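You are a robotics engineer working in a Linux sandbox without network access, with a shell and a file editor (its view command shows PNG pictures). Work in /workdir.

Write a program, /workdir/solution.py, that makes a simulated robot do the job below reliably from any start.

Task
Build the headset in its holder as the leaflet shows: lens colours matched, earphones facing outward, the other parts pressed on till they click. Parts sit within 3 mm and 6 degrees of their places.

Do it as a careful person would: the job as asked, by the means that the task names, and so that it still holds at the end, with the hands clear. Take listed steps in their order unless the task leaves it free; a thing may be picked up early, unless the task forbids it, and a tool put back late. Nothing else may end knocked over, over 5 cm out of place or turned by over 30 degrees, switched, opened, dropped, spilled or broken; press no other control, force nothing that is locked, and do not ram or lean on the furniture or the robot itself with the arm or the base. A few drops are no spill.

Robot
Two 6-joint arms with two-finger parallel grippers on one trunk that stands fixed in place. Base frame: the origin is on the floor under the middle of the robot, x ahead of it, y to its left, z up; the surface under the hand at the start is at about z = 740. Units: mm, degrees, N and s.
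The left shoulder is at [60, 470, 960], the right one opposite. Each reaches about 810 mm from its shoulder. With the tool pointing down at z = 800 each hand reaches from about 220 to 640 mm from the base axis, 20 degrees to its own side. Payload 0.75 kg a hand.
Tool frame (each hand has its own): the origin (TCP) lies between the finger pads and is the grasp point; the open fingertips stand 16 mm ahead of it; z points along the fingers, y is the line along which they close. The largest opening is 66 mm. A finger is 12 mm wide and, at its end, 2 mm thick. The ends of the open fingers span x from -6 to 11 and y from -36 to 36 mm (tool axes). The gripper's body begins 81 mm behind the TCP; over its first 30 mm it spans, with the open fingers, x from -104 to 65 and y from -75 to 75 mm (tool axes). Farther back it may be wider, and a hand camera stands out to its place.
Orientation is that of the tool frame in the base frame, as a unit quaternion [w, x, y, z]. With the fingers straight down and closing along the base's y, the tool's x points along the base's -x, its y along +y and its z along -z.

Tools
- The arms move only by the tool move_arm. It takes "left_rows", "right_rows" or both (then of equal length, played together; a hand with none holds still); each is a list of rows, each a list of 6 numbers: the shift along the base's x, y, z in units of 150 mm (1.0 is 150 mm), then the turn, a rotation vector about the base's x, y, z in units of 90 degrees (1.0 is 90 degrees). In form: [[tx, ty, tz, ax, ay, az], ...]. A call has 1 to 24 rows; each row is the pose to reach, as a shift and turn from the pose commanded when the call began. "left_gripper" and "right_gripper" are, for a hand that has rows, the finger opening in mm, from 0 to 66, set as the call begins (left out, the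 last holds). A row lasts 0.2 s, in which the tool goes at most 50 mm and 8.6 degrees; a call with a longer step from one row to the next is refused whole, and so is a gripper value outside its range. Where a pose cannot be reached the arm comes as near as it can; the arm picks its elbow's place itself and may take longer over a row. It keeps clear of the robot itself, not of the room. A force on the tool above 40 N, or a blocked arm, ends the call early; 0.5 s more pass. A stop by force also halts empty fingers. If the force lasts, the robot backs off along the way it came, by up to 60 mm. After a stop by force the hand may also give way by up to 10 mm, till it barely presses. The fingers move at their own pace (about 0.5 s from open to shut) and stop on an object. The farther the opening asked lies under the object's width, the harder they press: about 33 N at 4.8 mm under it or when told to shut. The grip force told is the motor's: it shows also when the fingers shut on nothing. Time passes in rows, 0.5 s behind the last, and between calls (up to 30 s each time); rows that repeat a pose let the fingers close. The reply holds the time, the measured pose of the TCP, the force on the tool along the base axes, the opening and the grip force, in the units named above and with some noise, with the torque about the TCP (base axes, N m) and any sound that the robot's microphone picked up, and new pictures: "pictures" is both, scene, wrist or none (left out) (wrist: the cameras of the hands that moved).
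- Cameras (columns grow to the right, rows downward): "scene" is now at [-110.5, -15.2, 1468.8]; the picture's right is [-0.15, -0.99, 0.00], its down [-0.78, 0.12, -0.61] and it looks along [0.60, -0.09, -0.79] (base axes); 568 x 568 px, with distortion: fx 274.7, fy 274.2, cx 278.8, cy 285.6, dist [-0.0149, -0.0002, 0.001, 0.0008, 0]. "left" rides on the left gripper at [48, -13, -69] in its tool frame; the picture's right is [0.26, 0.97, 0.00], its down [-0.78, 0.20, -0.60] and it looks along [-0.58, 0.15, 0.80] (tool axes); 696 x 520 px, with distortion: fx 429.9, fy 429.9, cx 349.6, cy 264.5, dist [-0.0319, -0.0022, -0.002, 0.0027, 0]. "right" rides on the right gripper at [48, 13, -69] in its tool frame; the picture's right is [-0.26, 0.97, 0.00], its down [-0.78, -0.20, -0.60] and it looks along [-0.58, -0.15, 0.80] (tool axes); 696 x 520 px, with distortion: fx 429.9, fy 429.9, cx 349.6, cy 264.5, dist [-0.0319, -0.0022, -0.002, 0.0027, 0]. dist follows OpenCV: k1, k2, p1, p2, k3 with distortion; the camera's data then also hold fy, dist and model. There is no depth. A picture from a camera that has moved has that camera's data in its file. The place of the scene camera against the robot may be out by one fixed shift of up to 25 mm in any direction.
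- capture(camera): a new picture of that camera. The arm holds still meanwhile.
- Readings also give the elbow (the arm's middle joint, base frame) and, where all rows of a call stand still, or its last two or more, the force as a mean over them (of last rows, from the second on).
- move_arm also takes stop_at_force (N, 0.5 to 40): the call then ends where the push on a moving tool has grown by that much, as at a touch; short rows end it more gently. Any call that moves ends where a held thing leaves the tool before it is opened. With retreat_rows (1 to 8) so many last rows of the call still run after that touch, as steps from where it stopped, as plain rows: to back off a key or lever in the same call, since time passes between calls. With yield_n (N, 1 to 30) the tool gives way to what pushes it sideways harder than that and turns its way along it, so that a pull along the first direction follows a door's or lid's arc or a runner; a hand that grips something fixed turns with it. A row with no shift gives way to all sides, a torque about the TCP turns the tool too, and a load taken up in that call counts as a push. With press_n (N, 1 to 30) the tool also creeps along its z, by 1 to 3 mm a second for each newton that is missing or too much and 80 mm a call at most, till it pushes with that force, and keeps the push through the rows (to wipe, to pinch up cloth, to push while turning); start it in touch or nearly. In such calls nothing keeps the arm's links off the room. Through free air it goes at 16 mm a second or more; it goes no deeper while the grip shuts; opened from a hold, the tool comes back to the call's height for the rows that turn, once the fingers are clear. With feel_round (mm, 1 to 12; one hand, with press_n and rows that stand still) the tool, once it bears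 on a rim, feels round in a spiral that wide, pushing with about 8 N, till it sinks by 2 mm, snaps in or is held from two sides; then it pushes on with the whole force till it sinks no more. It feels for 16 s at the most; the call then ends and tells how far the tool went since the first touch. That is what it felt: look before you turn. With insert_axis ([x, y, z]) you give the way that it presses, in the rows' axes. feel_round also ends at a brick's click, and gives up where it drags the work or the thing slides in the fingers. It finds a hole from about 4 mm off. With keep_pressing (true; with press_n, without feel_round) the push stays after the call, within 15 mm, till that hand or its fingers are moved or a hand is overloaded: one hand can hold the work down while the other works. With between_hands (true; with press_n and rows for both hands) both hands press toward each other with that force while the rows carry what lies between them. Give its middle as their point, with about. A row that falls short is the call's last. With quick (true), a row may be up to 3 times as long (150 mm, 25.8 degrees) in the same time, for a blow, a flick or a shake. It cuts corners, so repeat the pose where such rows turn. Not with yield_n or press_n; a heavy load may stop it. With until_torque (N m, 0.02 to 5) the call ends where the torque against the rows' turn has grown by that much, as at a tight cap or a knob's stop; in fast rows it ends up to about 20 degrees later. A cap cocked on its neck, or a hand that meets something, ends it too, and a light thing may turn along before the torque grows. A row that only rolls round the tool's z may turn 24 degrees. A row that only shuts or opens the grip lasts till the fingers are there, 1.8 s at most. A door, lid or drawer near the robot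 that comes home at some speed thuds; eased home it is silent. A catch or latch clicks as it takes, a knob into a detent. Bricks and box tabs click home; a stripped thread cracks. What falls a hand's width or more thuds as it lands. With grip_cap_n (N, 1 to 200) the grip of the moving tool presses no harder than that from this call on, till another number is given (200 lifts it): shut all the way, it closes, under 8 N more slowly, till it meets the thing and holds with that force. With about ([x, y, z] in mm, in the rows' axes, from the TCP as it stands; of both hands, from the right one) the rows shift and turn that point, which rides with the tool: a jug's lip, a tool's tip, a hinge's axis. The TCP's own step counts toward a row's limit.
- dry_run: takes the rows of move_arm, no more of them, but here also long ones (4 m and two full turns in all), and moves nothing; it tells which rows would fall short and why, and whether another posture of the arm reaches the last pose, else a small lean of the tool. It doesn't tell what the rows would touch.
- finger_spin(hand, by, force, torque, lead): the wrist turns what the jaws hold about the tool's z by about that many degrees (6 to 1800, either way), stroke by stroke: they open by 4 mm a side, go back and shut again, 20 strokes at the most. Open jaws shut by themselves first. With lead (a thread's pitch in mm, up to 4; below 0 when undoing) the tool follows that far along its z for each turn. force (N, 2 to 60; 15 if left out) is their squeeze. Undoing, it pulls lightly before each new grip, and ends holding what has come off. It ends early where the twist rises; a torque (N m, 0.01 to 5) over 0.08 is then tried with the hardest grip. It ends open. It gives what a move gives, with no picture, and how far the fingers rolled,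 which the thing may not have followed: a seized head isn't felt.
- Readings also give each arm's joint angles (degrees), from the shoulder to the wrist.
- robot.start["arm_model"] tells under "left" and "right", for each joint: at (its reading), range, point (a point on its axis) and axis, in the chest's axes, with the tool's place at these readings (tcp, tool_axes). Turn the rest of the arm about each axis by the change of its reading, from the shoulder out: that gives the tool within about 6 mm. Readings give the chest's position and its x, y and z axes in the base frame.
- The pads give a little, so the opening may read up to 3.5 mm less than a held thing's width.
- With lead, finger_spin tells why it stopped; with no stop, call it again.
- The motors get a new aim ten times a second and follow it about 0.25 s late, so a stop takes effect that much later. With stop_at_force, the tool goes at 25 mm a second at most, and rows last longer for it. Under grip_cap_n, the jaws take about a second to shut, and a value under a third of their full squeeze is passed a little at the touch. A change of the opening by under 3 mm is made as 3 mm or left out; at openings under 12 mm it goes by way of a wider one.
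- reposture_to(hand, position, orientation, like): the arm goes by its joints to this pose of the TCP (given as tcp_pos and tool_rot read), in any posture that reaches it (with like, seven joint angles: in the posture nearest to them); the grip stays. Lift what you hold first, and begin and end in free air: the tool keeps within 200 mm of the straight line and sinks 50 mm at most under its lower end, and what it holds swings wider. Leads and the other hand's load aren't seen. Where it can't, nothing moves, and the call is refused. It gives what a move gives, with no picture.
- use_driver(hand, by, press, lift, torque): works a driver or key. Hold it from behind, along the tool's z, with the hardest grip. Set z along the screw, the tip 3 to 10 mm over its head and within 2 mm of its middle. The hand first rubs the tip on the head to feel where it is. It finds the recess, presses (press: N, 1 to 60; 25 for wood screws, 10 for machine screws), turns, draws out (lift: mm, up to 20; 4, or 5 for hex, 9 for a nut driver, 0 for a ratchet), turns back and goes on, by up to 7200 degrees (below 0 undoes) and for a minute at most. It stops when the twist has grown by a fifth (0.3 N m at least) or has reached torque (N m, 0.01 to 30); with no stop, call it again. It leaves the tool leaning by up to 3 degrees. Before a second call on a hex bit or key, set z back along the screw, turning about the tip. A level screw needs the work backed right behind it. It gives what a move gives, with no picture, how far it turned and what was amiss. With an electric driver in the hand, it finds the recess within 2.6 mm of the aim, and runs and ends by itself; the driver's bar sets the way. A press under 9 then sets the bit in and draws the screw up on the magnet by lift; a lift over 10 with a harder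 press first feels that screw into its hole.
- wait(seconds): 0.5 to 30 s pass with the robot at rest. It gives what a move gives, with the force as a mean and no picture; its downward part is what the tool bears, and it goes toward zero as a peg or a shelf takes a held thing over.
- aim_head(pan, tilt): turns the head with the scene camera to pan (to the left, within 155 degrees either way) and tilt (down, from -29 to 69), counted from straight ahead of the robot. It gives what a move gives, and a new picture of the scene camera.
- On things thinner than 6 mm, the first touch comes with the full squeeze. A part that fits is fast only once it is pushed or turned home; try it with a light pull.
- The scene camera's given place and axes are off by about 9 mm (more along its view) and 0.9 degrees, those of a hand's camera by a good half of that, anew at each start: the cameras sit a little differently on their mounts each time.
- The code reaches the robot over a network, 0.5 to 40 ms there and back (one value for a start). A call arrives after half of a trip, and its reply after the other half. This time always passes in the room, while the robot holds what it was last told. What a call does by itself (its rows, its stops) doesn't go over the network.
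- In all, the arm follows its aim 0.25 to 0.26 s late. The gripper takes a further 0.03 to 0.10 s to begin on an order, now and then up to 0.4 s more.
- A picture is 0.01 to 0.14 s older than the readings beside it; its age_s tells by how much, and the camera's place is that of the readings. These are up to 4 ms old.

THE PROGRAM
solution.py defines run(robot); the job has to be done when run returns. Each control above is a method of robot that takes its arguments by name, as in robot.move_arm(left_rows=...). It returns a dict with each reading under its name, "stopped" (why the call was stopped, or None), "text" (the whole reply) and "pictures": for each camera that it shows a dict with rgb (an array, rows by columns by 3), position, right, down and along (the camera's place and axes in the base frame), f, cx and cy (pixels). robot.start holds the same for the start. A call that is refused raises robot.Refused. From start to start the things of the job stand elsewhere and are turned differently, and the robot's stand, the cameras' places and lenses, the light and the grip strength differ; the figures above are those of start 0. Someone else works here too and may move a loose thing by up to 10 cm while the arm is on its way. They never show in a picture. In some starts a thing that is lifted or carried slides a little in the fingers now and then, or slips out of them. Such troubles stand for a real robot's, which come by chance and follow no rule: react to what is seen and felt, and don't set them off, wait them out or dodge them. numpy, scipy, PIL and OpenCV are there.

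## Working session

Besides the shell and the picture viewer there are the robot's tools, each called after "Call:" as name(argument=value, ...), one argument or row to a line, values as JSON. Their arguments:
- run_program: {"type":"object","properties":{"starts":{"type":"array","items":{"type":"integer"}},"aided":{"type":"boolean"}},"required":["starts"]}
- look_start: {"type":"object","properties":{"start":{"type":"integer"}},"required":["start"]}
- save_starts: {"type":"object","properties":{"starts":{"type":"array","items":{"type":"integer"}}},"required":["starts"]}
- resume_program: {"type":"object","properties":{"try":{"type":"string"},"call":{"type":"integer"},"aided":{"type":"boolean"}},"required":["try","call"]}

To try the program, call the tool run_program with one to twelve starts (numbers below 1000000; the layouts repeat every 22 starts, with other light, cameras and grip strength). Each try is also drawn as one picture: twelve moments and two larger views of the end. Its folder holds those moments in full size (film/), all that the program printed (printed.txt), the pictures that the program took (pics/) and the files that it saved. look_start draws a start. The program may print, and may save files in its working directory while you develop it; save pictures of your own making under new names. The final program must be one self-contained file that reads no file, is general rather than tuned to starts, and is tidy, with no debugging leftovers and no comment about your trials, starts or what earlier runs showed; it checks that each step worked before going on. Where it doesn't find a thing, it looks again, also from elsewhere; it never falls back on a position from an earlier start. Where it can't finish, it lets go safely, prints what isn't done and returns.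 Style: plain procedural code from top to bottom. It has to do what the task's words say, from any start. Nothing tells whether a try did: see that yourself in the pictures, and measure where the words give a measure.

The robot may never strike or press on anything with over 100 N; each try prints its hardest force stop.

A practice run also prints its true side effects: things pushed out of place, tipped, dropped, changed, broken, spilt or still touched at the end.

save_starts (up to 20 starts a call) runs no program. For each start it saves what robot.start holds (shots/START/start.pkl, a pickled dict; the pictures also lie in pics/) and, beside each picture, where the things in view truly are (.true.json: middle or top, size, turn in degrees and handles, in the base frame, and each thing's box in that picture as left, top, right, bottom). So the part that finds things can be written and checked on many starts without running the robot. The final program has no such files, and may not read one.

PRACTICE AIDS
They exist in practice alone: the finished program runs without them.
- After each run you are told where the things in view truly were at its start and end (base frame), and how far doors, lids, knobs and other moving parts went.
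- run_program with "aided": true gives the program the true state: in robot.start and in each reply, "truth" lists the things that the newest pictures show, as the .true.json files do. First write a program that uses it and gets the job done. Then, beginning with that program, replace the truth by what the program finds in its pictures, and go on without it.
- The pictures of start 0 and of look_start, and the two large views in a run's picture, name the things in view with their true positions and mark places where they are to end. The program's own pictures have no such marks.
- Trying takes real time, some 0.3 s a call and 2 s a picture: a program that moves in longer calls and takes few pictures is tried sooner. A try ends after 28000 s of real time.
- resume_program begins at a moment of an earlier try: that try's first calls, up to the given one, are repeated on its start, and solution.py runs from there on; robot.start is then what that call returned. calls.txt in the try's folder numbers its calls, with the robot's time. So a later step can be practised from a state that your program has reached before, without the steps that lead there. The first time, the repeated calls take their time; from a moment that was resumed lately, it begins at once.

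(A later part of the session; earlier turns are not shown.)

```bash
cd /workdir; cat src/3arm.py src/4belief.py
```

```text
# ---------------------------------------------------------------- the arms

HANDS = ("left", "right")
SHOULDER = {"left": np.array([60, 470, 960.0]), "right": np.array([60, -470, 960.0])}
MIRROR = {"left": np.array([-1, 1, 1, -1, 1, -1]), "right": np.ones(6)}
UPPER_ARM, FOREARM, HAND_LENGTH, ELBOW_BEND = 305.94, 300.0, 199.7, 11.31


def links(hand, q):
    """The frames of the six joints and of the tool, counted from the shoulder."""
    q = q * MIRROR[hand]
    steps = [turn("z", q[0]), turn("y", q[1] + ELBOW_BEND), pose(UPPER_ARM * Z) @ turn("y", q[2] - ELBOW_BEND),
             pose(FOREARM * Z) @ turn("z", q[3]), turn("y", q[4]), turn("z", q[5]), pose(HAND_LENGTH * Z)]
    return np.array(list(itertools.accumulate(steps, np.matmul)))


def read_pose(hand, q):
    """The pose that the robot tells for these joint angles."""
    return pose(SHOULDER[hand]) @ links(hand, q)[6]


def joint_slopes(hand, q, point=None):
    """The nudge of the tool, or of a point that rides with it, for one degree at each joint."""
    frames = links(hand, q)
    axes = frames[range(6), :3, [2, 1, 1, 2, 1, 2]] * MIRROR[hand][:, None]
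    lever = (frames[6, :3, 3] if point is None else point) - frames[:6, :3, 3]
    return np.c_[np.radians(np.cross(axes, lever)), axes].T


def angles_for(hand, T):
    """Joint angles for one or many tool poses counted from the shoulder; out of reach, the elbow is straight."""
    wrist = T[..., :3, 3] - HAND_LENGTH * T[..., :3, 2]
    d = np.clip(norm(wrist), 50, UPPER_ARM + FOREARM - 0.1)
    swing, slope = np.arctan2(wrist[..., 1], wrist[..., 0]), np.arctan2(norm(wrist[..., :2]), wrist[..., 2])
    upper = slope - np.arccos((UPPER_ARM ** 2 + d ** 2 - FOREARM ** 2) / (2 * UPPER_ARM * d))
    fore = slope + np.arccos((FOREARM ** 2 + d ** 2 - UPPER_ARM ** 2) / (2 * FOREARM * d))
    c, s, cf, sf = np.cos(swing), np.sin(swing), np.cos(fore), np.sin(fore)
    W = np.stack([c * cf, s * cf, -sf, -s, c, 0 * c, c * sf, s * sf, cf], -1).reshape(c.shape + (3, 3)) @ T[..., :3, :3]
    q = np.stack([swing, upper, fore - upper, np.arctan2(W[..., 1, 2], W[..., 0, 2]), np.arccos(np.clip(W[..., 2, 2], -1, 1)),
                  np.arctan2(W[..., 2, 1], -W[..., 2, 0])], -1)
    return (np.degrees(q) + [0, -ELBOW_BEND, ELBOW_BEND, 0, 0, 0]) * MIRROR[hand]


def sag(hand, q):
    """Degrees by which the arm's own weight pulls each joint off its command."""
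    frames = links(hand, q)
    weights = [(2, 7.85, 0.7 * frames[2, :3, 3]), (3, 7.36, apply(frames[2], 0.55 * FOREARM * Z)),
               (5, 1.18, apply(frames[5], 45 * Z)), (6, 7.06, apply(frames[5], [-8, 0, 95]))]
    torque = sum(-np.degrees(joint_slopes(hand, q, point)[2]) * newtons / 1000 * (np.arange(6) < carried_by)
                 for carried_by, newtons, point in weights)
    return torque * [0, 0.135, 0.135, 0.9, 0.5, 0]


def told_pose(reply, hand):
    return pose(reply[f"{hand}_tcp_pos"], Rotation.from_quat(np.roll(reply[f"{hand}_tool_rot"], -1)).as_matrix())


def told_angles(reply, hand):
    """The joint angles, sharpened with the more finely told pose of the tool."""
    q = np.delete(reply[f"{hand}_joint angles"], 2)
    scale = np.array([0.08] * 3 + [0.04] * 3)
    slopes = np.vstack([joint_slopes(hand, q) / scale[:, None], np.eye(6) / 0.04])
    return q + np.linalg.lstsq(slopes, np.r_[between(read_pose(hand, q), told_pose(reply, hand)) / scale, np.zeros(6)], rcond=None)[0]
# ---------------------------------------------------------------- what is believed: one Kalman filter over all poses

FRAMES = [hand + kind for hand in HANDS for kind in (" base", "", " camera")] + ["scene camera", *MODELS]
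SLOT = {name: slice(6 * i, 6 * i + 6) for i, name in enumerate(FRAMES + [hand + " joints" for hand in HANDS])}
STATES = 6 * len(SLOT)
DRIFT = np.array([0.5] * 3 + [0.1] * 3)
BELIEF = {}
ARM = {}


def believe(name, parent, T, spread):
    """Starts a frame anew: its pose in its parent, and the doubt about it (mm and degrees)."""
    BELIEF["parent"][name], BELIEF["pose"][name] = parent, T
    BELIEF["cov"][SLOT[name]] = BELIEF["cov"][:, SLOT[name]] = 0
    doubt(name, spread)


def doubt(name, spread, pivot=None):
    """Adds doubt about a frame: shifts along its parent's axes, and turns about its origin or a pivot."""
    slopes = np.diag(np.array(spread, float))
    if pivot is not None:
        slopes = carried(slopes, pose(pivot), BELIEF["pose"][name])
    BELIEF["cov"][SLOT[name], SLOT[name]] += slopes @ slopes.T


def forget(name):
    BELIEF["parent"].pop(name, None)


def known():
    return [name for name in MODELS if name in BELIEF["parent"]]


def carried(slopes, source, target):
    """Slopes of a frame's nudge, turned into those of another frame that rides with it."""
    return np.vstack([slopes[:3] + np.radians(np.cross(slopes[3:].T, target[:3, 3] - source[:3, 3])).T, slopes[3:]])


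def turned(T, slopes):
    return np.vstack([T[:3, :3] @ slopes[:3], T[:3, :3] @ slopes[3:]])


def frame(name):
    """A frame's pose in the room, and the slopes of its nudge with the filter's states."""
    if name is None:
        return np.eye(4), np.zeros((6, STATES))
    above, slopes = frame(BELIEF["parent"][name])
    if name in HANDS:
        q, base = ARM[name]["q"] + BELIEF["joints"][name], above
        above = base @ links(name, q)[6]
        slopes = carried(slopes, base, above)
        slopes[:, SLOT[name + " joints"]] = turned(base, joint_slopes(name, q))
    T = above @ BELIEF["pose"][name]
    slopes = carried(slopes, above, T)
    slopes[:, SLOT[name]] = turned(above, np.eye(6))
    return T, slopes


def where(name):
    return frame(name)[0]


def relative(name, other):
    """The pose of one frame in another, and its slopes."""
    (T, slopes), (O, others) = frame(name), frame(other)
    return inv(O) @ T, turned(inv(O), slopes - carried(others, O, T))


def attach(name, parent, spread):
    """Lets a thing ride with another frame from now on."""
    change = np.eye(STATES)
    BELIEF["pose"][name], change[SLOT[name]] = relative(name, parent)
    BELIEF["parent"][name], BELIEF["cov"] = parent, change @ BELIEF["cov"] @ change.T
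    doubt(name, spread)


def moved_by(hand, travel):
    """What the arm's model leaves unexplained changes slowly along the hand's way."""
    kept, slot = np.exp(-travel / 300), SLOT[hand]
    BELIEF["pose"][hand] = nudged(np.eye(4), kept * between(np.eye(4), BELIEF["pose"][hand]))
    BELIEF["cov"][slot] *= kept
    BELIEF["cov"][:, slot] *= kept
    doubt(hand, DRIFT * np.sqrt(1.02 - kept ** 2))


def shift_belief(start, step):
    BELIEF["pose"] = {name: nudged(T, step[SLOT[name]]) for name, T in start["pose"].items()}
    BELIEF["joints"] = {hand: q + step[SLOT[hand + " joints"]] for hand, q in start["joints"].items()}


def weigh(cov, slopes, weight, misses):
    """The filter's step and new covariance after some measurements."""
    cov = np.linalg.solve(np.eye(STATES) + cov @ (slopes.T * weight) @ slopes, cov)
    return cov @ (slopes.T @ (weight * misses)), (cov + cov.T) / 2


def constrain(name, other, wanted, spread):
    """Takes in that a frame has a certain pose in another, within some spread."""
    T, slopes = relative(name, other)
    step, BELIEF["cov"] = weigh(BELIEF["cov"], slopes, 1 / np.square(spread, dtype=float), between(T, wanted))
    shift_belief(BELIEF, step)


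def begin_belief(start):
    BELIEF.update(parent={}, pose={}, joints={}, cov=np.zeros((STATES, STATES)))
    for hand in HANDS:
        q = told_angles(start, hand)
        ARM[hand] = {"q": q, "width": start[f"{hand}_gripper_width"], "aim": read_pose(hand, q - sag(hand, q)), "bias": np.zeros(6)}
        BELIEF["joints"][hand] = np.zeros(6)
        doubt(hand + " joints", [1, 1, 1, 2, 2, 2])
        believe(hand + " base", None, pose(SHOULDER[hand]), [4, 4, 4, 0.3, 0.3, 0.3])
        believe(hand, hand + " base", np.eye(4), DRIFT)
        believe(hand + " camera", hand, inv(told_pose(start, hand)) @ prepare(start["pictures"][hand])["told"], [5, 5, 5, 0.5, 0.5, 0.5])


def tool_at(hand, q):
    """Where the tool truly is when the joints read so."""
    return BELIEF["pose"][hand + " base"] @ links(hand, q + BELIEF["joints"][hand])[6] @ BELIEF["pose"][hand]


def reading_for(hand, T):
    """What the joints read when the tool truly has this pose."""
    return angles_for(hand, inv(BELIEF["pose"][hand + " base"]) @ T @ inv(BELIEF["pose"][hand])) - BELIEF["joints"][hand]


# ---------------------------------------------------------------- measuring in pictures


@functools.lru_cache(maxsize=64)
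def fingers_model(width):
    return shape(*[(FINGER_BLACK, points * [1, side, 1] + side * width / 2 * Y) for side in (1, -1) for points in FINGER])


def arm_solids(hand):
    """The fingers, the palm and the forearm, each with its pose."""
    forearm = where(hand + " base") @ links(hand, ARM[hand]["q"] + BELIEF["joints"][hand])[3]
    return [(fingers_model(round(ARM[hand]["width"], 1)), where(hand)), (PALM, where(hand)), (FOREARM_MODEL, forearm)]


def scene_of(camera):
    """Names of all that may show in a camera's picture, and their models with poses in the camera."""
    to_camera = inv(where(camera))
    members = [(name, MODELS[name], where(name)) for name in known()]
    for hand in HANDS:
        members += [(hand, *solid) for solid in arm_solids(hand)[:1 if camera == hand + " camera" else 3]]
    return [m[0] for m in members], [(model, to_camera @ T) for _, model, T in members], to_camera[:3, 2]


def outline_slopes(view, camera, names):
    """The outline points of the named things, and the slopes of their places with the filter's states."""
    members, scene, up = scene_of(camera)
    edges = outline(view, scene, up, [members.index(name) for name in names])
    slopes, owned = np.zeros((len(edges["owner"]), STATES)), {}
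    for name in names:
        owned[name] = own = edges["owner"] == members.index(name)
        T, moves = relative(name, camera)
        slopes[own] = pixel_slopes(view, T, edges["points"][own], edges["normal"][own]) @ moves
    return edges, slopes, owned


def unsure(slopes, cov):
    """How many pixels an outline may be off."""
    return np.sqrt(((slopes @ cov) * slopes).sum() / max(len(slopes), 1))


def best_draw(view, edges, slopes, cov):
    """The shifts of an outline's points for the best of many poses drawn from the belief."""
    spread = unsure(slopes, cov)
    shifts, alike = edge_matches(view, edges, int(min(3.5 * spread, 80)))
    values, vectors = np.linalg.eigh(slopes @ cov @ slopes.T)
    draws = np.random.default_rng(0).normal(size=(3000, 6))
    predicted = 1.2 * draws * np.sqrt(np.abs(values[-6:])) @ vectors[:, -6:].T
    score = (alike ** 3 * np.exp(-0.5 * ((shifts - predicted[..., None]) / (1 + spread / 6)) ** 2)).max(2).mean(1)
    return predicted[np.argmax(score - 0.002 * (draws ** 2).sum(1))]


def fit_picture(view, camera, names):
    """Pulls the belief onto the edges in a picture; tells for each thing in view which share of its outline fits."""
    start, step, rough = dict(BELIEF), np.zeros(STATES), BELIEF["cov"]
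    edges, slopes, owned = outline_slopes(view, camera, names)
    names = sorted((name for name in names if owned[name].sum() >= 12), key=lambda name: -owned[name].sum())
    if not names:
        return {}
    for name, sliding in itertools.product(names, (True, False)):
        own = owned[name]
        spread, mine = unsure(slopes[own], rough), {key: value[own] for key, value in edges.items()}
        if spread < 4 or own.sum() < 12 or sliding and name in HANDS:
            continue
        if sliding:
            asked = mine["normal"] @ best_shift(view, mine, min(4 * spread, 90), 2 + (spread > 12))[0]
        else:
            asked = best_draw(view, mine, slopes[own], rough)
        change, rough = weigh(rough, slopes[own], np.full(own.sum(), (0.15 if sliding else 0.4) / own.sum()), asked)
        step += change
        shift_belief(start, step)
        edges, slopes, owned = outline_slopes(view, camera, names)
    widest = max(unsure(slopes[own], rough) for own in owned.values())
    for reach in (20, 12, 6, 3)[int(widest < 3) + int(widest < 1):]:
        if len(slopes) < 12:
            return dict.fromkeys(names, 0.0)
        shifts, alike = edge_matches(view, edges, reach)
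        drawn = slopes @ step
        share = sum(own / (1 + own.sum() / 60) for own in owned.values())
        for spread in np.maximum(reach / np.array([2, 3, 4]), 1):
            asked, trust = pull(shifts, alike, slopes @ step - drawn, spread)
            step, BELIEF["cov"] = weigh(start["cov"], slopes, trust * share / (0.3 + 0.4 * spread) ** 2, asked + drawn)
        shift_belief(start, step)
        if reach > 3:
            edges, slopes, owned = outline_slopes(view, camera, names)
    return {name: float(trust[own].sum() / max(own.sum(), 12)) for name, own in owned.items()}


def observe(view, camera, names):
    """Takes in a picture, leaving out the things that don't fit it; tells how well each thing in view fits."""
    before, failed = copy.deepcopy(BELIEF), {}
    while True:
        fits = fit_picture(view, camera, [name for name in names if name not in failed]) if len(failed) < len(names) else {}
        bad = {name: fit for name, fit in fits.items() if fit < min(FITS, min(fits.values()) + 0.1)}
        if not bad:
            return {**fits, **failed}
        failed.update(bad)
        BELIEF.update(copy.deepcopy(before))


FITS = 0.42
```

```bash
cd /workdir; cat src/5find.py src/6plan.py
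```

```text
# ---------------------------------------------------------------- finding things on the table

REGION = (200.0, 860.0, -620.0, 520.0)


def colour_features(rgb):
    """How dark, light, blue and orange some colours are; all four are zero for the wood of the table."""
    total = rgb.sum(-1) + 20
    warm, red = (rgb[..., 0] - rgb[..., 2]) / total, (rgb[..., 0] - rgb[..., 1]) / total
    blue, orange = np.clip((-warm - 0.05) / 0.1, 0, 1), np.clip((red - 0.14) / 0.08, 0, 1)
    plain = np.clip(np.maximum((0.12 - warm) / 0.06, (200 - total) / 60), 0, 1) * (1 - blue) * (1 - orange)
    shade = np.pi / 2 * np.clip(np.log(total / 130) / np.log(480 / 130), 0, 1)
    return np.stack([plain * np.cos(shade), plain * np.sin(shade), blue, orange], -1).astype(np.float32)


def survey_picture(view, camera):
    """Adds to a view its colour features, with the light taken out by the table's colour, and what is already explained."""
    rgb = cv2.GaussianBlur(view["rgb"], (0, 0), 0.6)
    total = rgb.sum(-1) + 20
    wood = rgb[((rgb[..., 0] - rgb[..., 2]) / total > 0.07) & ((rgb[..., 0] - rgb[..., 1]) / total < 0.11) & (total > 170)]
    view["features"] = colour_features(rgb * WOOD / (np.median(wood, axis=0) if len(wood) > 2000 else WOOD))
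    _, scene, up = scene_of(camera)
    grid = np.stack(np.meshgrid(*(np.arange(0, n, 4.0) for n in view["size"])), -1)
    taken = (cast(view, scene, up, grid.reshape(-1, 2))[1] >= 0).reshape(grid.shape[:2]).astype(np.uint8)
    view["free"] = 1.0 - cv2.dilate(cv2.resize(taken, tuple(view["size"]), interpolation=cv2.INTER_NEAREST), np.ones((7, 7))).astype(np.float32)
    view["features"] *= view["free"][..., None]
    view["small"] = {}


def from_above(view, C, image, height, cell):
    """An image laid out on a level plane over the region of the work, and the places of its cells."""
    x, y = np.meshgrid(np.arange(*REGION[:2], cell), np.arange(*REGION[2:], cell), indexing="ij")
    places = np.stack([x, y, np.full(x.shape, height)], -1)
    pixels = project(view, apply(inv(C), places)).astype(np.float32)
    return cv2.remap(image, np.clip(pixels, -9, 9999), None, cv2.INTER_LINEAR), places


def likely_places(view, C, model, height):
    """The few places where the picture shows a patch of about the model's size and colour."""
    radius = np.sort(np.ptp(model["points"], axis=0))[1:].mean() / 2
    look = sum(colour_features(0.85 * s["colour"]) * np.sort(np.ptp(s["points"], axis=0))[1:].prod() for s in model["solids"])
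    image, places = from_above(view, C, view["features"] @ (look / norm(look)).astype(np.float32), height, max(2.0, radius / 10))
    sigma = 0.7 * min(radius / 2, 10)
    patch = cv2.GaussianBlur(image, (0, 0), sigma) - 0.8 * cv2.GaussianBlur(image, (0, 0), 2 * sigma)
    peaks = (patch == cv2.dilate(patch, np.ones((9, 9)))) & (patch > 0.06)
    return places[peaks][np.argsort(-patch[peaks])[:8]]


def overlap(view, C, model, T, reach):
    """Slides a model's silhouette about in the picture; gives its best likeness (0 to 1) and its pose there."""
    in_camera = inv(C) @ T
    corners = project(view, apply(in_camera, model["points"]))
    stride = max(1, int(np.ptp(corners, axis=0).max() / 30))
    low, high = (corners.min(0) / stride).astype(int) - 4, (corners.max(0) / stride).astype(int) + 5
    if (high < 0).any() or (low * stride > view["size"]).any() or stride > 30:
        return 0.0, T
    grid = (np.stack(np.meshgrid(np.arange(low[0], high[0]), np.arange(low[1], high[1])), -1) + 0.5) * stride - 0.5
    _, owner, colour = cast(view, [(model, in_camera)], C[2, :3], grid.reshape(-1, 2))
    drawn = cv2.GaussianBlur(colour_features(colour).reshape(*grid.shape[:2], 4), (0, 0), 0.6)
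    window = cv2.dilate((owner >= 0).reshape(grid.shape[:2]).astype(np.float32), np.ones((7, 7)))
    if stride not in view["small"]:
        small = cv2.blur(view["features"], (stride, stride))[stride // 2::stride, stride // 2::stride]
        view["small"][stride] = np.pad(small, ((80, 80), (80, 80), (0, 0)))
    n = int(np.clip(reach * view["f"][0] / in_camera[2, 3] / stride, 2, 30))
    field = view["small"][stride][low[1] - n + 80:high[1] + n + 80, low[0] - n + 80:high[0] + n + 80]
    score = 2 * cv2.matchTemplate(field, drawn, cv2.TM_CCORR) / (cv2.matchTemplate((field ** 2).sum(2), window, cv2.TM_CCORR) + (drawn ** 2).sum() + 1)
    y, x = np.unravel_index(score.argmax(), score.shape)
    centre = apply(T, model["points"]).mean(0)
    ray = C[:3, :3] @ rays(view, project(view, apply(inv(C), centre)) + np.array([x - n, y - n]) * stride)
    return float(score[y, x]), pose(C[:3, 3] + ray * (centre[2] - C[2, 3]) / ray[2] - centre) @ T


def guesses(view, camera, name, ways_up, places=None):
    """Poses in which a thing may lie on the table in this picture, the likeliest first."""
    C, model, found = where(camera), MODELS[name], []
    for rest in ways_up:
        points = apply(rest, model["points"])
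        centre, size = (points.min(0) + points.max(0)) / 2, np.ptp(points, axis=0).max()
        plain = name in PARTS and PARTS[name]["round"] and abs(rest[2, 2]) > 0.99
        for place in likely_places(view, C, model, TABLE + centre[2]) if places is None else places:
            tried = [overlap(view, C, model, pose([*place[:2], TABLE]) @ turn("z", yaw) @ pose(-centre * [1, 1, 0]) @ rest, 0.45 * size)
                     for yaw in ([0] if plain else range(0, 360, 15))]
            for k, (score, T) in enumerate(tried):
                if score > 0.3 and score >= max(tried[k - 1][0], tried[(k + 1) % len(tried)][0]):
                    found.append(max((overlap(view, C, model, nudged(T, np.r_[0, 0, 0, 0, 0, yaw]), 0.15 * size)
                                      for yaw in ([0] if plain else (-5, 0, 5))), key=lambda guess: guess[0]))
    return sorted(found, key=lambda guess: -guess[0])


def rests(name):
    return [rest for rest, _ in PARTS[name]["rests"]]


def middle(name, T):
    points = MODELS[name]["points"]
    return apply(T, (points.min(0) + points.max(0)) / 2)


def lay(name, camera, T):
    """Believes that a thing lies on the table, about where a camera shows it."""
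    believe(name, camera, inv(where(camera)) @ T, [0] * 6)
    attach(name, None, [4, 4, 0, 0, 0, 0 if name in PARTS and PARTS[name]["round"] and abs(T[2, 2]) > 0.99 else 5])
    doubt(name, [0, 0, 4, 1, 1, 0])
    constrain(name, None, T, [1e3, 1e3, 0.2, 0.3, 0.3, 1e3])


def colour_shows(view, camera, name):
    """Whether the picture has blue or orange where a lens part should have it."""
    T = relative(name, camera)[0]
    corners = project(view, apply(T, MODELS[name]["points"]))
    pixels = np.stack(np.meshgrid(*np.linspace(corners.min(0), corners.max(0), 50).T), -1).reshape(-1, 2)
    colour = cast(view, [(MODELS[name], T)], where(camera)[2, :3], pixels)[2]
    drawn = colour_features(colour)[:, 2:] * (colour.max(1, keepdims=True) > 60)
    return (drawn * sample(view["features"], pixels[None])[0, :, 2:]).sum() > 0.25 * drawn.sum() + 15


def identify(view, camera, name, candidates):
    """Tries the best guesses against the picture's edges; gives the best one's score and pose."""
    before, best = copy.deepcopy(BELIEF), (0.0, None)
    for score, T in candidates[:5]:
        if score > max(0.4, candidates[0][0] - 0.12):
            lay(name, camera, T)
            fit = fit_picture(view, camera, [name]).get(name, 0.0)
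            if fit > FITS and ("lens" not in name or colour_shows(view, camera, name)):
                score = overlap(view, where(camera), MODELS[name], where(name), 0)[0] * np.sqrt(fit)
                best = max(best, (score, where(name)), key=lambda entry: entry[0])
            BELIEF.update(copy.deepcopy(before))
    return best


def spot_parts(view, camera, names, enough, any_way_up=False):
    """Adds to the belief those of the named parts that a picture shows clearly enough; small ones have to show more clearly."""
    survey_picture(view, camera)
    found = [(*identify(view, camera, name, guesses(view, camera, name, rests(name)[:None if any_way_up else 1])), name)
             for name in names if name not in known()]
    taken = []
    for score, T, name in sorted(found, key=lambda entry: -entry[0]):
        if score > enough + 0.16 * (np.ptp(MODELS[name]["points"], axis=0).max() < 40) and all(norm(middle(name, T) - place) > 25 for place in taken):
            lay(name, camera, T)
            fit_picture(view, camera, [name])
            taken.append(middle(name, T))


def find_leaflet(view, camera):
    """The leaflet leans somewhere behind the body: a light sheet with bare table before and beside its foot."""
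    along, up = np.linspace(-200, 200, 15), np.array([8, 25, 45, 70])
    inside = [(0, y, 8) for y in along] + [(0, y, z) for y in (-203, 203) for z in up]
    outside = [(0, y, -10) for y in along] + [(0, y, z) for y in (-220, 220) for z in up]
    marks = apply(LEAFLET_LEAN, inside + outside)
    light = np.where(view["free"] > 0, view["features"][..., 1], 0.5).astype(np.float32)
    feet = np.stack(np.meshgrid(np.arange(70, 380, 5), np.arange(-260, 260, 8), [0]), -1).reshape(-1, 1, 3)
    best = (0.0, None)
    for yaw in range(-30, 31, 2):
        seen = sample(light, project(view, apply(relative("body", camera)[0], feet + apply(turn("z", yaw), marks))))
        score = seen[:, :len(inside)].mean(1) - seen[:, len(inside):].mean(1)
        best = max(best, (score.max(), pose(feet[score.argmax(), 0]) @ turn("z", yaw)), key=lambda entry: entry[0])
    if best[0] > 0.25:
        believe("leaflet", "body", best[1], [0] * 6)
# ---------------------------------------------------------------- room to move

ROOMY = 12.0
ROBOT_PLATE = shape((DARK, box(-200, 185, -620, 620, 600, 840)))
LOWEST = np.array([-100, -60, 29, -165, 14, -168])
HIGHEST = np.array([100, 68, 165, 165, 121, 168])
EASE = np.array([10, 8, 25, 40, 16, 15])


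def other(hand):
    return HANDS[1 - HANDS.index(hand)]


def held_by(hand):
    return next((name for name in PARTS if BELIEF["parent"].get(name) == hand), None)


def shut_hand():
    """Points on the shut hand: x, y, z, the room that each needs, and to which side it moves as the fingers open."""
    points = []
    for back in (0, 3, 7, 12, 18, 25, 33, 43, 54, 65, 78):
        low, high = max(-0.5 - 0.353 * back, -23), 9.5 + 0.205 * back + 7 * (back > 50)
        for y in {0.095 * back + 0.9, min(0.9 + 0.425 * back, 18.3 + 0.095 * back)}:
            points += [(x, side * y, 15.4 - back, 0.05 * back, side) for x in np.linspace(low, high, 3 + back // 18) for side in (1, -1)]
    points += [(x, y, z, 12, 0) for x in (-16, 3, 22) for y in np.linspace(-69, 69, 9) for z in (-86, -105)]
    points += [(x, y, z, 17, 0) for x, z in ((54, -76), (45, -100), (-40, -112), (-65, -118), (-93, -107), (-95, -122)) for y in (-13, 13)]
    return np.array(points + [(0, 0, z, 42, 0) for z in (-135, -165, -200)])


SHUT_HAND = shut_hand()


def hand_points(width):
    return SHUT_HAND[:, :4] + np.multiply.outer(np.minimum(width, 66) / 2, np.outer(SHUT_HAND[:, 4], [0, 1, 0, 0]))


def skin(model, radius):
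    """Points along a model's edges, with the room that they need."""
    points = np.vstack([np.linspace(a, b, 2 + int(norm(b - a) / 10)) for a, b, _, _ in model["edges"]])
    points = points[np.unique((points / 6).round(), axis=0, return_index=True)[1]]
    return np.c_[points, np.full(len(points), radius)]


def placed(T, points):
    """Points with radii, brought to many poses."""
    moved = points[..., :3] @ np.swapaxes(T[..., :3, :3], -1, -2) + T[..., None, :3, 3]
    return np.concatenate([moved, np.broadcast_to(points[..., 3:], moved.shape[:-1] + (1,))], -1)


def arm_points(hand, T, points):
    """The given points of the hand at many tool poses, and points along the forearm."""
    q = np.radians(angles_for(hand, pose(-SHOULDER[hand]) @ T) * MIRROR[hand] + [0, ELBOW_BEND, 0, 0, 0, 0])
    swing, upper = q[..., 0], q[..., 1]
    elbow = SHOULDER[hand] + UPPER_ARM * np.stack([np.cos(swing) * np.sin(upper), np.sin(swing) * np.sin(upper), np.cos(upper)], -1)
    forearm = np.linspace(T[..., :3, 3] - HAND_LENGTH * T[..., :3, 2], elbow, 7, axis=-2)
    return np.concatenate([placed(T, points), np.concatenate([forearm, np.full(forearm.shape[:-1] + (1,), 42)], -1)], -2)


def clearance(points, solids, floor=TABLE):
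    """The least gap that each set of points leaves to the table and to some models; no more than ROOMY."""
    flat = points.reshape(-1, 4)
    gap = np.minimum(flat[:, 2] - floor - flat[:, 3], ROOMY)
    low, high = (flat[:, :3] - flat[:, 3:] - ROOMY).T.copy(), (flat[:, :3] + flat[:, 3:] + ROOMY).T.copy()
    for model, T in solids:
        corners = apply(T, model["points"])
        near = np.flatnonzero(low[2] < corners[:, 2].max())
        for axis in (0, 1):
            near = near[(low[axis, near] < corners[:, axis].max()) & (high[axis, near] > corners[:, axis].min())]
        local = np.c_[apply(inv(T), flat[near, :3]), np.ones(len(near))]
        for solid in model["solids"] if len(near) else ():
            distance = (solid["planes"] @ local.T).max(0)
            if solid["hole"] is not None:
                distance = np.maximum(distance, -(solid["hole"] @ local.T).max(0))
            gap[near] = np.minimum(gap[near], distance - flat[near, 3])
    return gap.reshape(points.shape[:-1]).min(-1)


def obstacles(*but):
    return [(MODELS[name], where(name)) for name in known() if name not in but] + [(ROBOT_PLATE, np.eye(4))]


def strain(hand, T):
    """How awkward some tool poses are for an arm; infinite where it can't take them."""
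    q = reading_for(hand, T)
    margin = np.minimum(q - LOWEST, HIGHEST - q)
    return np.where((margin > 0).all(-1), (np.maximum(1 - margin / EASE, 0) ** 2).sum(-1), np.inf)


# ---------------------------------------------------------------- where to look from

SIGHT = pose(rot=turn("x", 9)[:3, :3])
VIEWS = np.array([turn("z", around) @ turn("y", 180 - slant) @ turn("z", roll)
                  for around in range(0, 360, 15) for slant in range(8, 90, 9) for roll in range(0, 360, 20)])


def viewpoint(hand, point, distance, slant, unlike=()):
    """A tool pose from which the hand's camera sees a point: about so far from straight down, and not along the directions in unlike."""
    ahead = VIEWS[:, :3, 2]
    T = pose(point) @ VIEWS @ pose(-distance * Z) @ inv(SIGHT) @ inv(BELIEF["pose"][hand + " camera"])
    cost = strain(hand, T) + ((np.degrees(np.arccos(-ahead[:, 2])) - slant) / 20) ** 2 + norm(reading_for(hand, T) - ARM[hand]["q"]) / 120
    cost += sum(3 * np.maximum(np.abs(ahead @ direction) - 0.3, 0) ** 2 / 0.49 for direction in unlike)
    order = np.argsort(cost)[:np.isfinite(cost).sum()]
    solids = obstacles(held_by(hand)) + arm_solids(other(hand))
    for chosen in np.split(order, range(150, len(order), 150))[:6] if len(order) else ():
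        free = clearance(arm_points(hand, T[chosen], hand_points(66) + [0, 0, 0, 22]), solids) > 5
        line = point - ahead[chosen, None] * np.linspace(30, distance, 20)[:, None]
        blocked = clearance(np.concatenate([line, np.full(line.shape[:2] + (1,), 0.0)], -1), solids) < 8
        if free.any():
            return T[chosen[free][np.argmin((cost[chosen] + 4 * blocked)[free])]]
    return None


# ---------------------------------------------------------------- how to take a part and where to bring it

OPEN_TO_TAKE, OPEN_TO_LEAVE, HOVER = 14.0, 8.0, 55.0


def backed_off(tools, distance):
    return tools @ pose(-distance * Z)


def ease(hand, name, poses, rise):
    """How awkward each grasp of a part is in some poses that differ only in place and heading, leaving other things aside."""
    part = PARTS[name]
    points = placed(poses[0] @ part["grasps"], hand_points(part["widths"]))
    able = (points[..., 2] - points[..., 3]).min(1) > TABLE - 1
    tools = poses[:, None] @ part["grasps"][able]
    cost = np.full((len(poses), len(able)), np.inf)
    lean = np.degrees(np.arccos(np.clip(-tools[..., 2, 2], -1, 1)))
    nearby = np.maximum(strain(hand, pose(rise * Z) @ tools), strain(hand, backed_off(tools, HOVER / 2)))
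    cost[:, able] = np.maximum(strain(hand, tools), nearby / 2) + np.minimum((lean / 50) ** 2, 2)
    return cost + part["costs"] / 2


def room(hand, name, T, solids, rise=HOVER, opening=OPEN_TO_TAKE):
    """The cost of each grasp of a part in one pose, with what little room some solids leave."""
    part = PARTS[name]
    cost = ease(hand, name, T[None], rise)[0]
    tight = np.zeros(len(cost))
    for back, wider in ((0, opening), (0, 0), (15, opening), (35, opening), (HOVER, opening)):
        able = np.flatnonzero(np.isfinite(cost + tight))
        points = arm_points(hand, backed_off(T @ part["grasps"][able], back), hand_points(part["widths"][able] + wider))
        gap = clearance(points, solids, TABLE - 3)
        if wider:
            gap = np.minimum(gap, clearance(points, [(MODELS[name], T)], 0) + 3)
        tight[able] = np.maximum(tight[able], np.where(gap > 1.5, (np.maximum(7 - gap, 0) / 3.5) ** 2, np.inf))
    return cost + tight


def obstacles_by_then(name):
    """What will be in the way when it is a part's turn."""
    earlier = list(PARTS)[:list(PARTS).index(name)]
    return obstacles(name, *earlier) + [(MODELS[built], where("body") @ PARTS[built]["goal"]) for built in earlier]


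def free_poses(name, rest, solids):
    """Poses on the bare table, amid where the parts lay, in which a part may be set down; and how crowded it is there."""
    places = np.stack(np.meshgrid(np.arange(290, 640, 30), np.arange(-420, 400, 30), [TABLE]), -1).reshape(-1, 3)
    places = places[(np.c_[places[:, :2], np.ones(len(places))] @ BARE["planes"].T).max(1) < 0]
    rest = pose(-middle(name, rest) * [1, 1, 0]) @ rest
    yaws = [0] if PARTS[name]["round"] and abs(rest[2, 2]) > 0.99 else range(0, 360, 15)
    poses = np.array([pose(place) for place in places])[:, None] @ np.array([turn("z", yaw) @ rest for yaw in yaws])
    outline_points = placed(poses, np.c_[MODELS[name]["points"][::1 + len(MODELS[name]["points"]) // 40]].dot(np.eye(3, 4)))
    free = clearance(outline_points, solids, 0) > 11
    crowded = sum(clearance(np.c_[places + 8 * Z, np.full(len(places), radius)][:, None], solids, 0) < 0 for radius in (30, 50, 75))
    return poses[free], np.broadcast_to(0.4 * crowded[:, None], free.shape)[free]


def next_move(name, early=False):
    """The first move of the easiest way to bring a part to its place, if need be with stops on the table (early: with one at least).
    Gives the way's cost, the hand, the grasp's index, and the frame and pose to leave the part in."""
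    part, twins = PARTS[name], PARTS[name]["twins"]
    now, then = obstacles(name), obstacles_by_then(name)
    takes = np.array([room(hand, name, where(name), now) for hand in HANDS])
    fits = 1.5 * np.array([room(hand, name, where("body") @ part["goal"], then, part["depth"] + 25, OPEN_TO_LEAVE) for hand in HANDS])
    poses, risks, costs = [part["goal"][None]], [[0]], [fits[None]]
    for rest, risk in part["rests"] if early or (takes + fits[:, twins].min(1)).min() > EASY else ():
        some, crowded = free_poses(name, rest, now + then) if np.isfinite(risk) else ((), ())
        if len(some):
            poses.append(some)
            risks.append(risk + crowded)
            costs.append(np.stack([ease(hand, name, some, HOVER) for hand in HANDS], 1))
    poses, risks, costs = np.concatenate(poses), np.concatenate(risks), np.concatenate(costs).astype(np.float32)
    checked = {0}
    while True:
        onward = np.r_[0, np.full(len(poses) - 1, np.inf)].astype(np.float32)
        for _ in range(3):
            holding = (costs + onward[:, None, None]).min(0)[:, twins].min(1)
            onward[1:] = risks[1:] + (costs[1:] + holding).min((1, 2))
        way, taking = [], takes
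        while len(way) < 5 and (not way or way[-1][-1]):
            leaving = costs + np.r_[np.inf if early and not way else 0, onward[1:]].astype(np.float32)[:, None, None]
            total = taking[:, None] + leaving.min(0)[:, twins]
            h, k, index = np.unravel_index(total.argmin(), total.shape)
            way.append((total.min(), h, k, index, leaving[:, h, twins[k, index]].argmin()))
            taking = costs[way[-1][-1]]
        cost, h, k, index, stop = way[0]
        unchecked = {move[-1] for move in way} - checked
        if not unchecked or not np.isfinite(cost):
            return cost, HANDS[h], index, None if stop else "body", poses[stop] @ turn("z", 360 * k / len(twins))
        for stop in unchecked:
            costs[stop] = [room(hand, name, poses[stop], now + then) for hand in HANDS]
            alike = norm(poses[:, :3, 3] - poses[stop, :3, 3]) < 10
            risks[alike] += 0.2 * (np.arange(len(poses)) != stop)[alike]
        checked |= unchecked


def gets_walled_in(name):
    """Whether a part is much harder to take once the parts before it are built in than it is now."""
    later, now = (min(room(hand, name, where(name), solids).min() for hand in HANDS) for solids in (obstacles_by_then(name), obstacles(name)))
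    return later > now + 3


EASY = 6.0
BARE = {}
```

```bash
cd /workdir; cat src/7move.py src/8work.py dbg.py e3.py dv.py build.py
```

```text
# ---------------------------------------------------------------- moving and looking

FRICTION = np.array([0.3, 0.6, 0.35, 0.2, 0.15, 0.4])
LEARNING = np.array([0.4, 0.5, 0.4, 0.25, 0.25, 0.25])
PARKED = np.array([-5, -15, 100, 0, 90, 0.0])


class Trouble(Exception):
    """A step went wrong, in a way after which another try makes sense."""


def take_in(reply):
    """Notes the readings of a reply."""
    for hand in HANDS:
        q = told_angles(reply, hand)
        travel = norm(between(read_pose(hand, q), read_pose(hand, ARM[hand]["q"])) * [1, 1, 1, 3, 3, 3])
        ARM[hand].update(q=q, width=reply[f"{hand}_gripper_width"], force=np.array(reply[f"{hand}_ft_force"]))
        if travel > 0.5:
            moved_by(hand, travel)
    return reply


def play(robot, hand, commands, width=None, **options):
    """Sends joint commands to an arm, one a row."""
    for first in range(0, len(commands), 20):
        aims = [read_pose(hand, q) for q in commands[first:first + 20]]
        rows = [(between(ARM[hand]["aim"], aim) / [150, 150, 150, 90, 90, 90]).tolist() for aim in aims]
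        grip = {} if width is None else {f"{hand}_gripper": float(width)}
        reply = take_in(robot.move_arm(**{f"{hand}_rows": rows}, **grip, **options))
        ARM[hand]["aim"] = aims[-1]
        if reply["stopped"] or "short by" in reply["text"]:
            ARM[hand]["aim"] = told_pose(reply, hand)
            raise Trouble(f"the {hand} arm stopped: {reply['stopped'] or 'out of reach'}")
    return reply


def commanded(hand):
    return angles_for(hand, pose(-SHOULDER[hand]) @ ARM[hand]["aim"])


def command_for(hand, q, heading):
    """The joint command that makes an arm come to rest at some angles, when its joints get there in certain directions."""
    return q - sag(hand, q) + ARM[hand]["bias"] + FRICTION * np.clip(heading / 0.12, -1, 1)


def steps_along(hand, stations, shift=46.0, angle=8.0):
    """Joint angles on straight lines between some stations, close enough for one row each."""
    steps = []
    for a, b in zip(stations, stations[1:]):
        fine = [read_pose(hand, q) for q in np.linspace(a, b, 9)]
        longest = max(max(norm(d[:3]) / shift, norm(d[3:]) / angle) for d in map(between, fine, fine[1:]))
        steps += list(np.linspace(a, b, 1 + int(np.ceil(8 * longest)))[1:])
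    return steps


def travel(robot, hand, goal, width=None):
    """Brings an arm to some joint angles, by way of a raised shoulder where things are in the way."""
    start, held = ARM[hand]["q"], held_by(hand)
    points = hand_points(round(max(ARM[hand]["width"], width or 0)))
    if held:
        points = np.vstack([points, placed(BELIEF["pose"][held], skin(MODELS[held], 3))])
    solids, ways = obstacles(held) + arm_solids(other(hand)), []
    for lifts in sorted(itertools.product((0, 10, 22, 40), repeat=2), key=sum):
        stations = [start, *(q - lift * np.eye(6)[1] for q, lift in zip((start, goal), lifts) if lift), goal]
        T = np.array([tool_at(hand, q) for q in [start] + steps_along(hand, stations, 14, 5)])
        from_ends = np.minimum(norm(T[:, :3, 3] - T[0, :3, 3]), norm(T[:, :3, 3] - T[-1, :3, 3]))
        swept = arm_points(hand, T, points)
        swept[..., 3] += np.minimum(from_ends / 4, 20)[:, None]
        gaps = clearance(swept, solids)
        ways.append((gaps.min() - min(gaps[0], gaps[-1], 5), stations))
        if ways[-1][0] >= -0.5:
            break
    gap, stations = max(ways, key=lambda way: way[0])
    if gap < -18:
        raise Trouble(f"the {hand} arm has no free way")
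    ARM[hand]["bias"] *= np.exp(-norm(goal - start) / 60)
    commands = steps_along(hand, [commanded(hand)] + [command_for(hand, b, b - a) for a, b in zip(stations, stations[1:])])
    play(robot, hand, commands + commands[-1:] or [commanded(hand)], width)


def glide(robot, hand, T, pace=15.0, width=None, free=True):
    """Moves a hand in a straight line; in free air, learns from how far it ends off."""
    start = where(hand)
    way = between(start, T)
    count = 1 + int(max(norm(way[:3]) / pace, norm(way[3:]) / 6))
    path = reading_for(hand, np.array([nudged(start, way * k / count) for k in range(count + 1)]))
    commands = [command_for(hand, b, (b - a) * count) for a, b in zip(path, path[1:])]
    reply = play(robot, hand, steps_along(hand, [commanded(hand)] + commands + commands[-1:]) + commands[-1:], width)
    if free:
        ARM[hand]["bias"] += LEARNING * np.clip(path[-1] - ARM[hand]["q"], -1, 1)
    return reply


def settle(robot, hand, T, tolerance, tries=4):
    """Glides to a pose, and tries again until the fingertips are near enough."""
    for _ in range(tries):
        glide(robot, hand, T)
        if norm(apply(where(hand), PAD) - apply(T, PAD)) < tolerance:
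            break


def park(robot, hand):
    if norm(ARM[hand]["q"] - PARKED) > 5:
        travel(robot, hand, PARKED)


def grip(robot, hand, width, **options):
    return play(robot, hand, [commanded(hand)], width, **options)


def snap(robot, hand):
    return prepare(robot.capture(camera=hand)["pictures"][hand])


def look(robot, hand):
    """Takes a picture with a hand's camera and takes in what it shows; gives the view and how well each thing in it fits."""
    view = snap(robot, hand)
    return view, observe(view, hand + " camera", [name for name in known() if name != "leaflet"])


def turn_to(robot, hand, point, distance, slant, unlike=()):
    """Moves a hand so that its camera sees a point; tells whether it could."""
    T = viewpoint(hand, np.array(point, float), distance, slant, unlike)
    if T is not None:
        travel(robot, hand, reading_for(hand, T))
    return T is not None
# ---------------------------------------------------------------- getting to know the place


def find_body(robot):
    """Finds the body, its holder, the strap arms in their stand and the leaflet in a picture from the head."""
    camera = "scene camera"
    for pan, tilt in ((0, 45), (-15, 38), (15, 52)):
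        view = prepare(take_in(robot.aim_head(pan=pan, tilt=tilt))["pictures"]["scene"])
        believe(camera, None, view["told"], [15, 15, 15, 1, 1, 1])
        survey_picture(view, camera)
        score, T = identify(view, camera, "body", guesses(view, camera, "body", [np.eye(4)]))
        if score > 0.4:
            lay("body", camera, T)
            believe("holder", "body", np.eye(4), [0.7, 0.7, 0.3, 0.2, 0.2, 0.4])
            for name, x in (("left strap arm", -80), ("right strap arm", -20)):
                believe(name, "holder", pose([x, -178, 4]), [0.3, 0.3, 0.2, 1, 1.5, 1.5])
            observe(view, camera, ["body", "holder"])
            find_leaflet(view, camera)
            return
    raise Trouble("the headset's body isn't to be seen")


def calibrate(robot, hand):
    """Learns how a hand's camera sits from pictures of the fingers, and the arm's errors from pictures of the body."""
    side, seen, used = 1 - 2 * HANDS.index(hand), 0, []
    for x, y in ((330, 150), (380, 250), (300, 60)):
        if seen < 3 and turn_to(robot, hand, [x, where("body")[1, 3] + side * y, TABLE], 330, 10):
            for width in (20, 44, 66):
                grip(robot, hand, width)
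                seen += observe(snap(robot, hand), hand + " camera", [hand]).get(hand, 0) > 0.5
    for distance, slant in ((330, 30), (230, 20), (230, 50)):
        if turn_to(robot, hand, where("body")[:3, 3] + 40 * Z, distance, slant, used):
            spot_parts(look(robot, hand)[0], hand + " camera", PARTS, 0.55)
            used.append(where(hand + " camera")[:3, 2])


def sweep(robot, hand, names, enough, slant, any_way_up=False):
    """Looks over a hand's side of the table for the parts that are missing."""
    side = 1 - 2 * HANDS.index(hand)
    for x, y in ((340, 90), (340, 320), (600, 320), (620, 90)):
        if not set(names) <= set(known()) and turn_to(robot, hand, [x, where("body")[1, 3] - 60 + side * y, TABLE], 340, slant):
            spot_parts(look(robot, hand)[0], hand + " camera", names, enough, any_way_up)


def survey(robot):
    for hand in HANDS:
        raised = ARM[hand]["q"] - [0, 12, 0, 0, 0, 0]
        play(robot, hand, steps_along(hand, [commanded(hand), raised, PARKED]))
    find_body(robot)
    for hand in HANDS:
        calibrate(robot, hand)
        sweep(robot, hand, PARTS, 0.52, 25)
        park(robot, hand)
    BARE["planes"] = ConvexHull([where(name)[:2, 3] for name in known() if name != "leaflet"]).equations


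# ---------------------------------------------------------------- taking and leaving parts

SLIP = np.array([0.6, 0.2, 0.6, 0.7, 2.0, 0.7])


def take(robot, name, hand, index):
    """Takes a part in one of its grasps and lifts it."""
    grasp, width = PARTS[name]["grasps"][index], PARTS[name]["widths"][index]
    park(robot, other(hand))
    travel(robot, hand, reading_for(hand, backed_off(where(name) @ grasp, HOVER)), min(width + OPEN_TO_TAKE, 66))
    doubt(name, [1, 1, 0, 0, 0, 0])
    if look(robot, hand)[1].get(name, 0) < FITS:
        forget(name)
        raise Trouble(f"the {name} isn't where it was")
    glide(robot, hand, backed_off(where(name) @ grasp, 22))
    look(robot, hand)
    glide(robot, hand, backed_off(where(name) @ grasp, 7))
    settle(robot, hand, where(name) @ grasp, 1.0)
    grip(robot, hand, 0)
    if abs(ARM[hand]["width"] - width + 1.5) > 3.5:
        raise Trouble(f"the fingers missed the {name}")
    off = between(pose(PAD), relative(name, hand)[0] @ grasp @ pose(PAD)) * [1, 0, 1, 0, 1, 0]
    believe(name, hand, nudged(pose(PAD), off) @ inv(grasp @ pose(PAD)), [0] * 6)
    doubt(name, SLIP, PAD)
    glide(robot, hand, pose(40 * Z) @ where(hand), free=False)
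    doubt(name, SLIP, PAD)
    if look(robot, hand)[1].get(name, 0) < FITS:
        raise Trouble(f"the {name} doesn't sit right in the fingers")


def tool_for(name, parent, T, height=0.0):
    """The pose of the hand that holds a part, for the part to be some way above a pose in some frame."""
    return where(parent) @ pose(height * Z) @ T @ inv(BELIEF["pose"][name])


def let_go(robot, name, hand, parent):
    """Opens the fingers and draws the hand back."""
    grip(robot, hand, min(ARM[hand]["width"] + OPEN_TO_LEAVE + 2, 66))
    attach(name, parent, [0.7, 0.7, 0.7, 1.5, 1.5, 1.5])
    glide(robot, hand, backed_off(where(hand), HOVER), free=False)


def set_down(robot, name, hand, T):
    """Sets a held part on the table."""
    travel(robot, hand, reading_for(hand, tool_for(name, None, T, 35)))
    doubt(name, SLIP / 2, PAD)
    look(robot, hand)
    settle(robot, hand, tool_for(name, None, T, 5), 1.5, 2)
    glide(robot, hand, tool_for(name, None, T, -1), 3, free=False)
    let_go(robot, name, hand, None)
    lay(name, hand + " camera", pose([*where(name)[:2, 3] - T[:2, 3], 0]) @ T)
    if look(robot, hand)[1].get(name, 0) < FITS:
        forget(name)
# ---- development only
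import pickle,time,os,traceback
np.set_printoptions(precision=2,suppress=True,linewidth=200)
LOG=[]; NOTE=[]
class Spy:
    def __init__(s,r): s.r=r; s.start=r.start; s.Refused=r.Refused; s.n=0; s.last=r.start; s.keep('start',{},r.start)
    def keep(s,k,a,rep):
        LOG.append(('call',s.n,k,a,{x:(v if x!='pictures' else {c:{y:w for y,w in p.items() if y!='rgb'} for c,p in v.items()}) for x,v in rep.items()},{h:ARM[h].get('aim') for h in ARM}))
    def __getattr__(s,k):
        def f(**a):
            s.n+=1; rep=getattr(s.r,k)(**a); s.keep(k,a,rep); s.last=rep; return rep
        return f
SPY=[None]
def note(*a):
    NOTE.append(f"[{SPY[0].n} {SPY[0].last.get('clock','')}] "+' '.join(str(x) for x in a))
def small():
    B=copy.deepcopy(BELIEF); B['cov']=B['cov'].astype(np.float32); return B,copy.deepcopy(ARM)
_observe=observe
def observe(view,camera,names):
    st=small(); f=_observe(view,camera,names)
    LOG.append(('observe',SPY[0].n,camera,names,st,f)); note('obs',camera,{k[:14]:round(v,2) for k,v in f.items()}); return f
def finish():
    pickle.dump(LOG,open('log.pkl','wb')); open('notes.txt','w').write('\n'.join(NOTE)+'\n')
def wrap(fn):
    def run(robot):
        SPY[0]=Spy(robot)
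        try: fn(SPY[0])
        except Exception: note(traceback.format_exc()); print(traceback.format_exc()[-600:])
        finish()
    return run
def mark(tag): LOG.append(('mark',SPY[0].n,tag,small(),dict(BARE))); note('MARK',tag)
def tr(name):
    ts=[t for t in (SPY[0].last.get('truth') or []) if t['name'] in name]
    return [(t['centre'],t['yaw'],t['tilt']) for t in ts]
def said(r): return r['text'][:r['text'].find('clock')][:300] if 'clock' in r['text'] else r['text'][:300]
def main(robot):
    begin_belief(robot.start); survey(robot); note('missing',[n for n in PARTS if n not in known()]); mark('surveyed')
    for name in ('blue lens barrel','orange lens barrel'):
        while True:
            cost,hand,i,par,T=next_move(name); note(name,cost,hand,i,par)
            take(robot,name,hand,i); note('held',ARM[hand]['width'],between(inv(PARTS[name]['grasps'][i]),BELIEF['pose'][name]))
            if par: break
            set_down(robot,name,hand,T)
        d=PARTS[name]['depth']
        travel(robot,hand,reading_for(hand,tool_for(name,'body',T,d+25))); doubt(name,SLIP/2,PAD); look(robot,hand)
        err=lambda: between(T,relative(name,'body')[0])
        glide(robot,hand,tool_for(name,'body',T,d+6)); look(robot,hand); note('err',err(),np.sqrt(np.diag(relative(name,'body')[1]@BELIEF['cov']@relative(name,'body')[1].T)))
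        mark('hover '+name)
        for off in (3,2,1.3,.7,0):
            o=pose(off*(X if 'blue' in name else Y))
            settle(robot,hand,tool_for(name,'body',o@T,d+2.5),.7,5); note('off',off,'err',err())
            for h in (d-2,d-6,d-11):
                r=glide(robot,hand,tool_for(name,'body',o@T,h),2,free=False); note('  down',h,err(),r['%s_ft_force'%hand],repr(r['text'][:200]) if h==d-11 else '')
            look(robot,hand); note('  seen',err(),tr(name),tr('headset body'))
            if err()[2]<d-2.5: break
            glide(robot,hand,tool_for(name,'body',o@T,d+6),free=False); doubt(name,SLIP/2,PAD); look(robot,hand)
        for h in (-6,-9,-12,-15):
            try: r=glide(robot,hand,pose((h-err()[2])*Z)@where(hand),2,free=False)
            except Trouble as e: note(e); break
            note('  press',h,err(),r['%s_ft_force'%hand],repr(r['text'][:200]),[ (k,r[k]) for k in r if 'ound' in k or 'hear' in k])
        look(robot,hand); note('  seen',err(),tr(name),tr('headset body'))
        let_go(robot,name,hand,'body'); look(robot,hand); note('  left',err(),tr(name),tr('headset body'))
run=wrap(main)
import build
from lib import *
import lib,pickle,json,time
from dev import draw,tile
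np.set_printoptions(precision=2,suppress=True,linewidth=190)
def shot(s):
    d=pickle.load(open(f'shots/{s}/start.pkl','rb')); T={}
    for c in ['scene','left','right']:
        for t in json.load(open(f'shots/{s}/pics/000_{c}.true.json'))['things']: T[(t['name'],tuple(t['centre']))]=t
    return d,list(T.values())
def overlay(view,cam,names=None,sc=1,crop=None):
    members,scene,up=scene_of(cam)
    e=outline(view,scene,up,[i for i,n in enumerate(members) if n and (names is None or n in names)],5)
    tr=None
    if len(e['pixels']):
        s,a=edge_matches(view,e,3); tr=pull(s,a,np.zeros(len(s)),1)[1]
    im=draw(view,e,sc,tr,crop)
    return im[::-1,::-1].copy() if cam=='scene camera' else im
def featim(view,rot=True):
    f=view['features']; im=f@np.array([[0,160,0],[255,255,255],[255,0,0],[0,128,255]],np.float32)+(1-view['free'])[...,None]*[60,0,60]
    im=np.clip(im,0,255).astype(np.uint8)
    return im[::-1,::-1].copy() if rot else im
import glob,cv2
def load_run(run):
    """log entries, and for each capture call number its view"""
    L=pickle.load(open(f'runs/{run}/log.pkl','rb'))
    files={c:sorted(glob.glob(f'runs/{run}/pics/*_{c}.png'),key=lambda f:int(f.split('/')[-1].split('_')[0])) for c in('left','right','scene')}
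    pics={}
    for e in L:
        if e[0]=='call':
            for c,p in (e[4].get('pictures') or {}).items():
                if files[c]: pics[e[1],c]=(files[c].pop(0),p)
    def view(n,c):
        c=c.split()[0]
        while (n,c) not in pics: n-=1
        f,p=pics[n,c]; return prepare({**p,'rgb':cv2.imread(f)[...,::-1]})
    return L,view
def restore(st):
    B,A=copy.deepcopy(st); B['cov']=B['cov'].astype(float); BELIEF.clear(); BELIEF.update(B); ARM.clear(); ARM.update(A)
def truths(L,n=10**9):
    T={}
    for e in L:
        if e[0]=='call' and e[1]<=n:
            for t in e[4].get('truth') or []: T[t['name'],tuple(np.round(np.array(t['centre'])/8))]=t
    return list(T.values())
def centre(name):
    p=MODELS[name]['points']; return apply(where(name),(p.min(0)+p.max(0))/2)
def world(s):
    """belief set from the truth of a saved start"""
    d,TR=shot(s); begin_belief(d)
    for h in HANDS: ARM[h]['q']=PARKED.copy()
    b=[t for t in TR if t['name']=='headset body'][0]
    believe('body',None,pose([*b['centre'][:2],740]),[0]*6); believe('holder','body',np.eye(4),[0]*6)
    for n,x in (('left strap arm',-80),('right strap arm',-20)): believe(n,'holder',pose([x,-178,4]),[0]*6)
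    l=[t for t in TR if t['name']=='leaflet']
    believe('leaflet',None,pose([*l[0]['centre'][:2],740])@turn('z',l[0]['yaw']+90)@pose([-86,0,0]) if l else pose([b['centre'][0]+200,b['centre'][1],740]),[0]*6)
    for t in TR:
        n=t['name']
        if n=='earphone': n='right earphone' if 'left earphone' in known() else 'left earphone'
        if n in PARTS:
            T=turn('z',t['yaw'])@rests(n)[0]; believe(n,None,pose(np.r_[(t['centre']-middle(n,T))[:2],740])@T,[0]*6)
    BARE['planes']=ConvexHull([where(n)[:2,3] for n in known() if n!='leaflet']).equations
    return [n for n in PARTS if n not in known()]
def lean_of(T): return int(np.degrees(np.arccos(np.clip(-T[2,2],-1,1))))
import glob,sys,os
src='\n\n'.join(open(f).read() for f in sorted(glob.glob('/workdir/src/[0-9]*.py')))
if open('/workdir/lib.py').read()!=src:
    open(f'/workdir/lib{os.getpid()}.tmp','w').write(src); os.replace(f'/workdir/lib{os.getpid()}.tmp','/workdir/lib.py')
if __name__=='__main__' and len(sys.argv)>1:
    open('/workdir/solution.py','w').write(src+''.join('\n\n'+open(f).read() for f in sys.argv[1:] if f!='final'))
```

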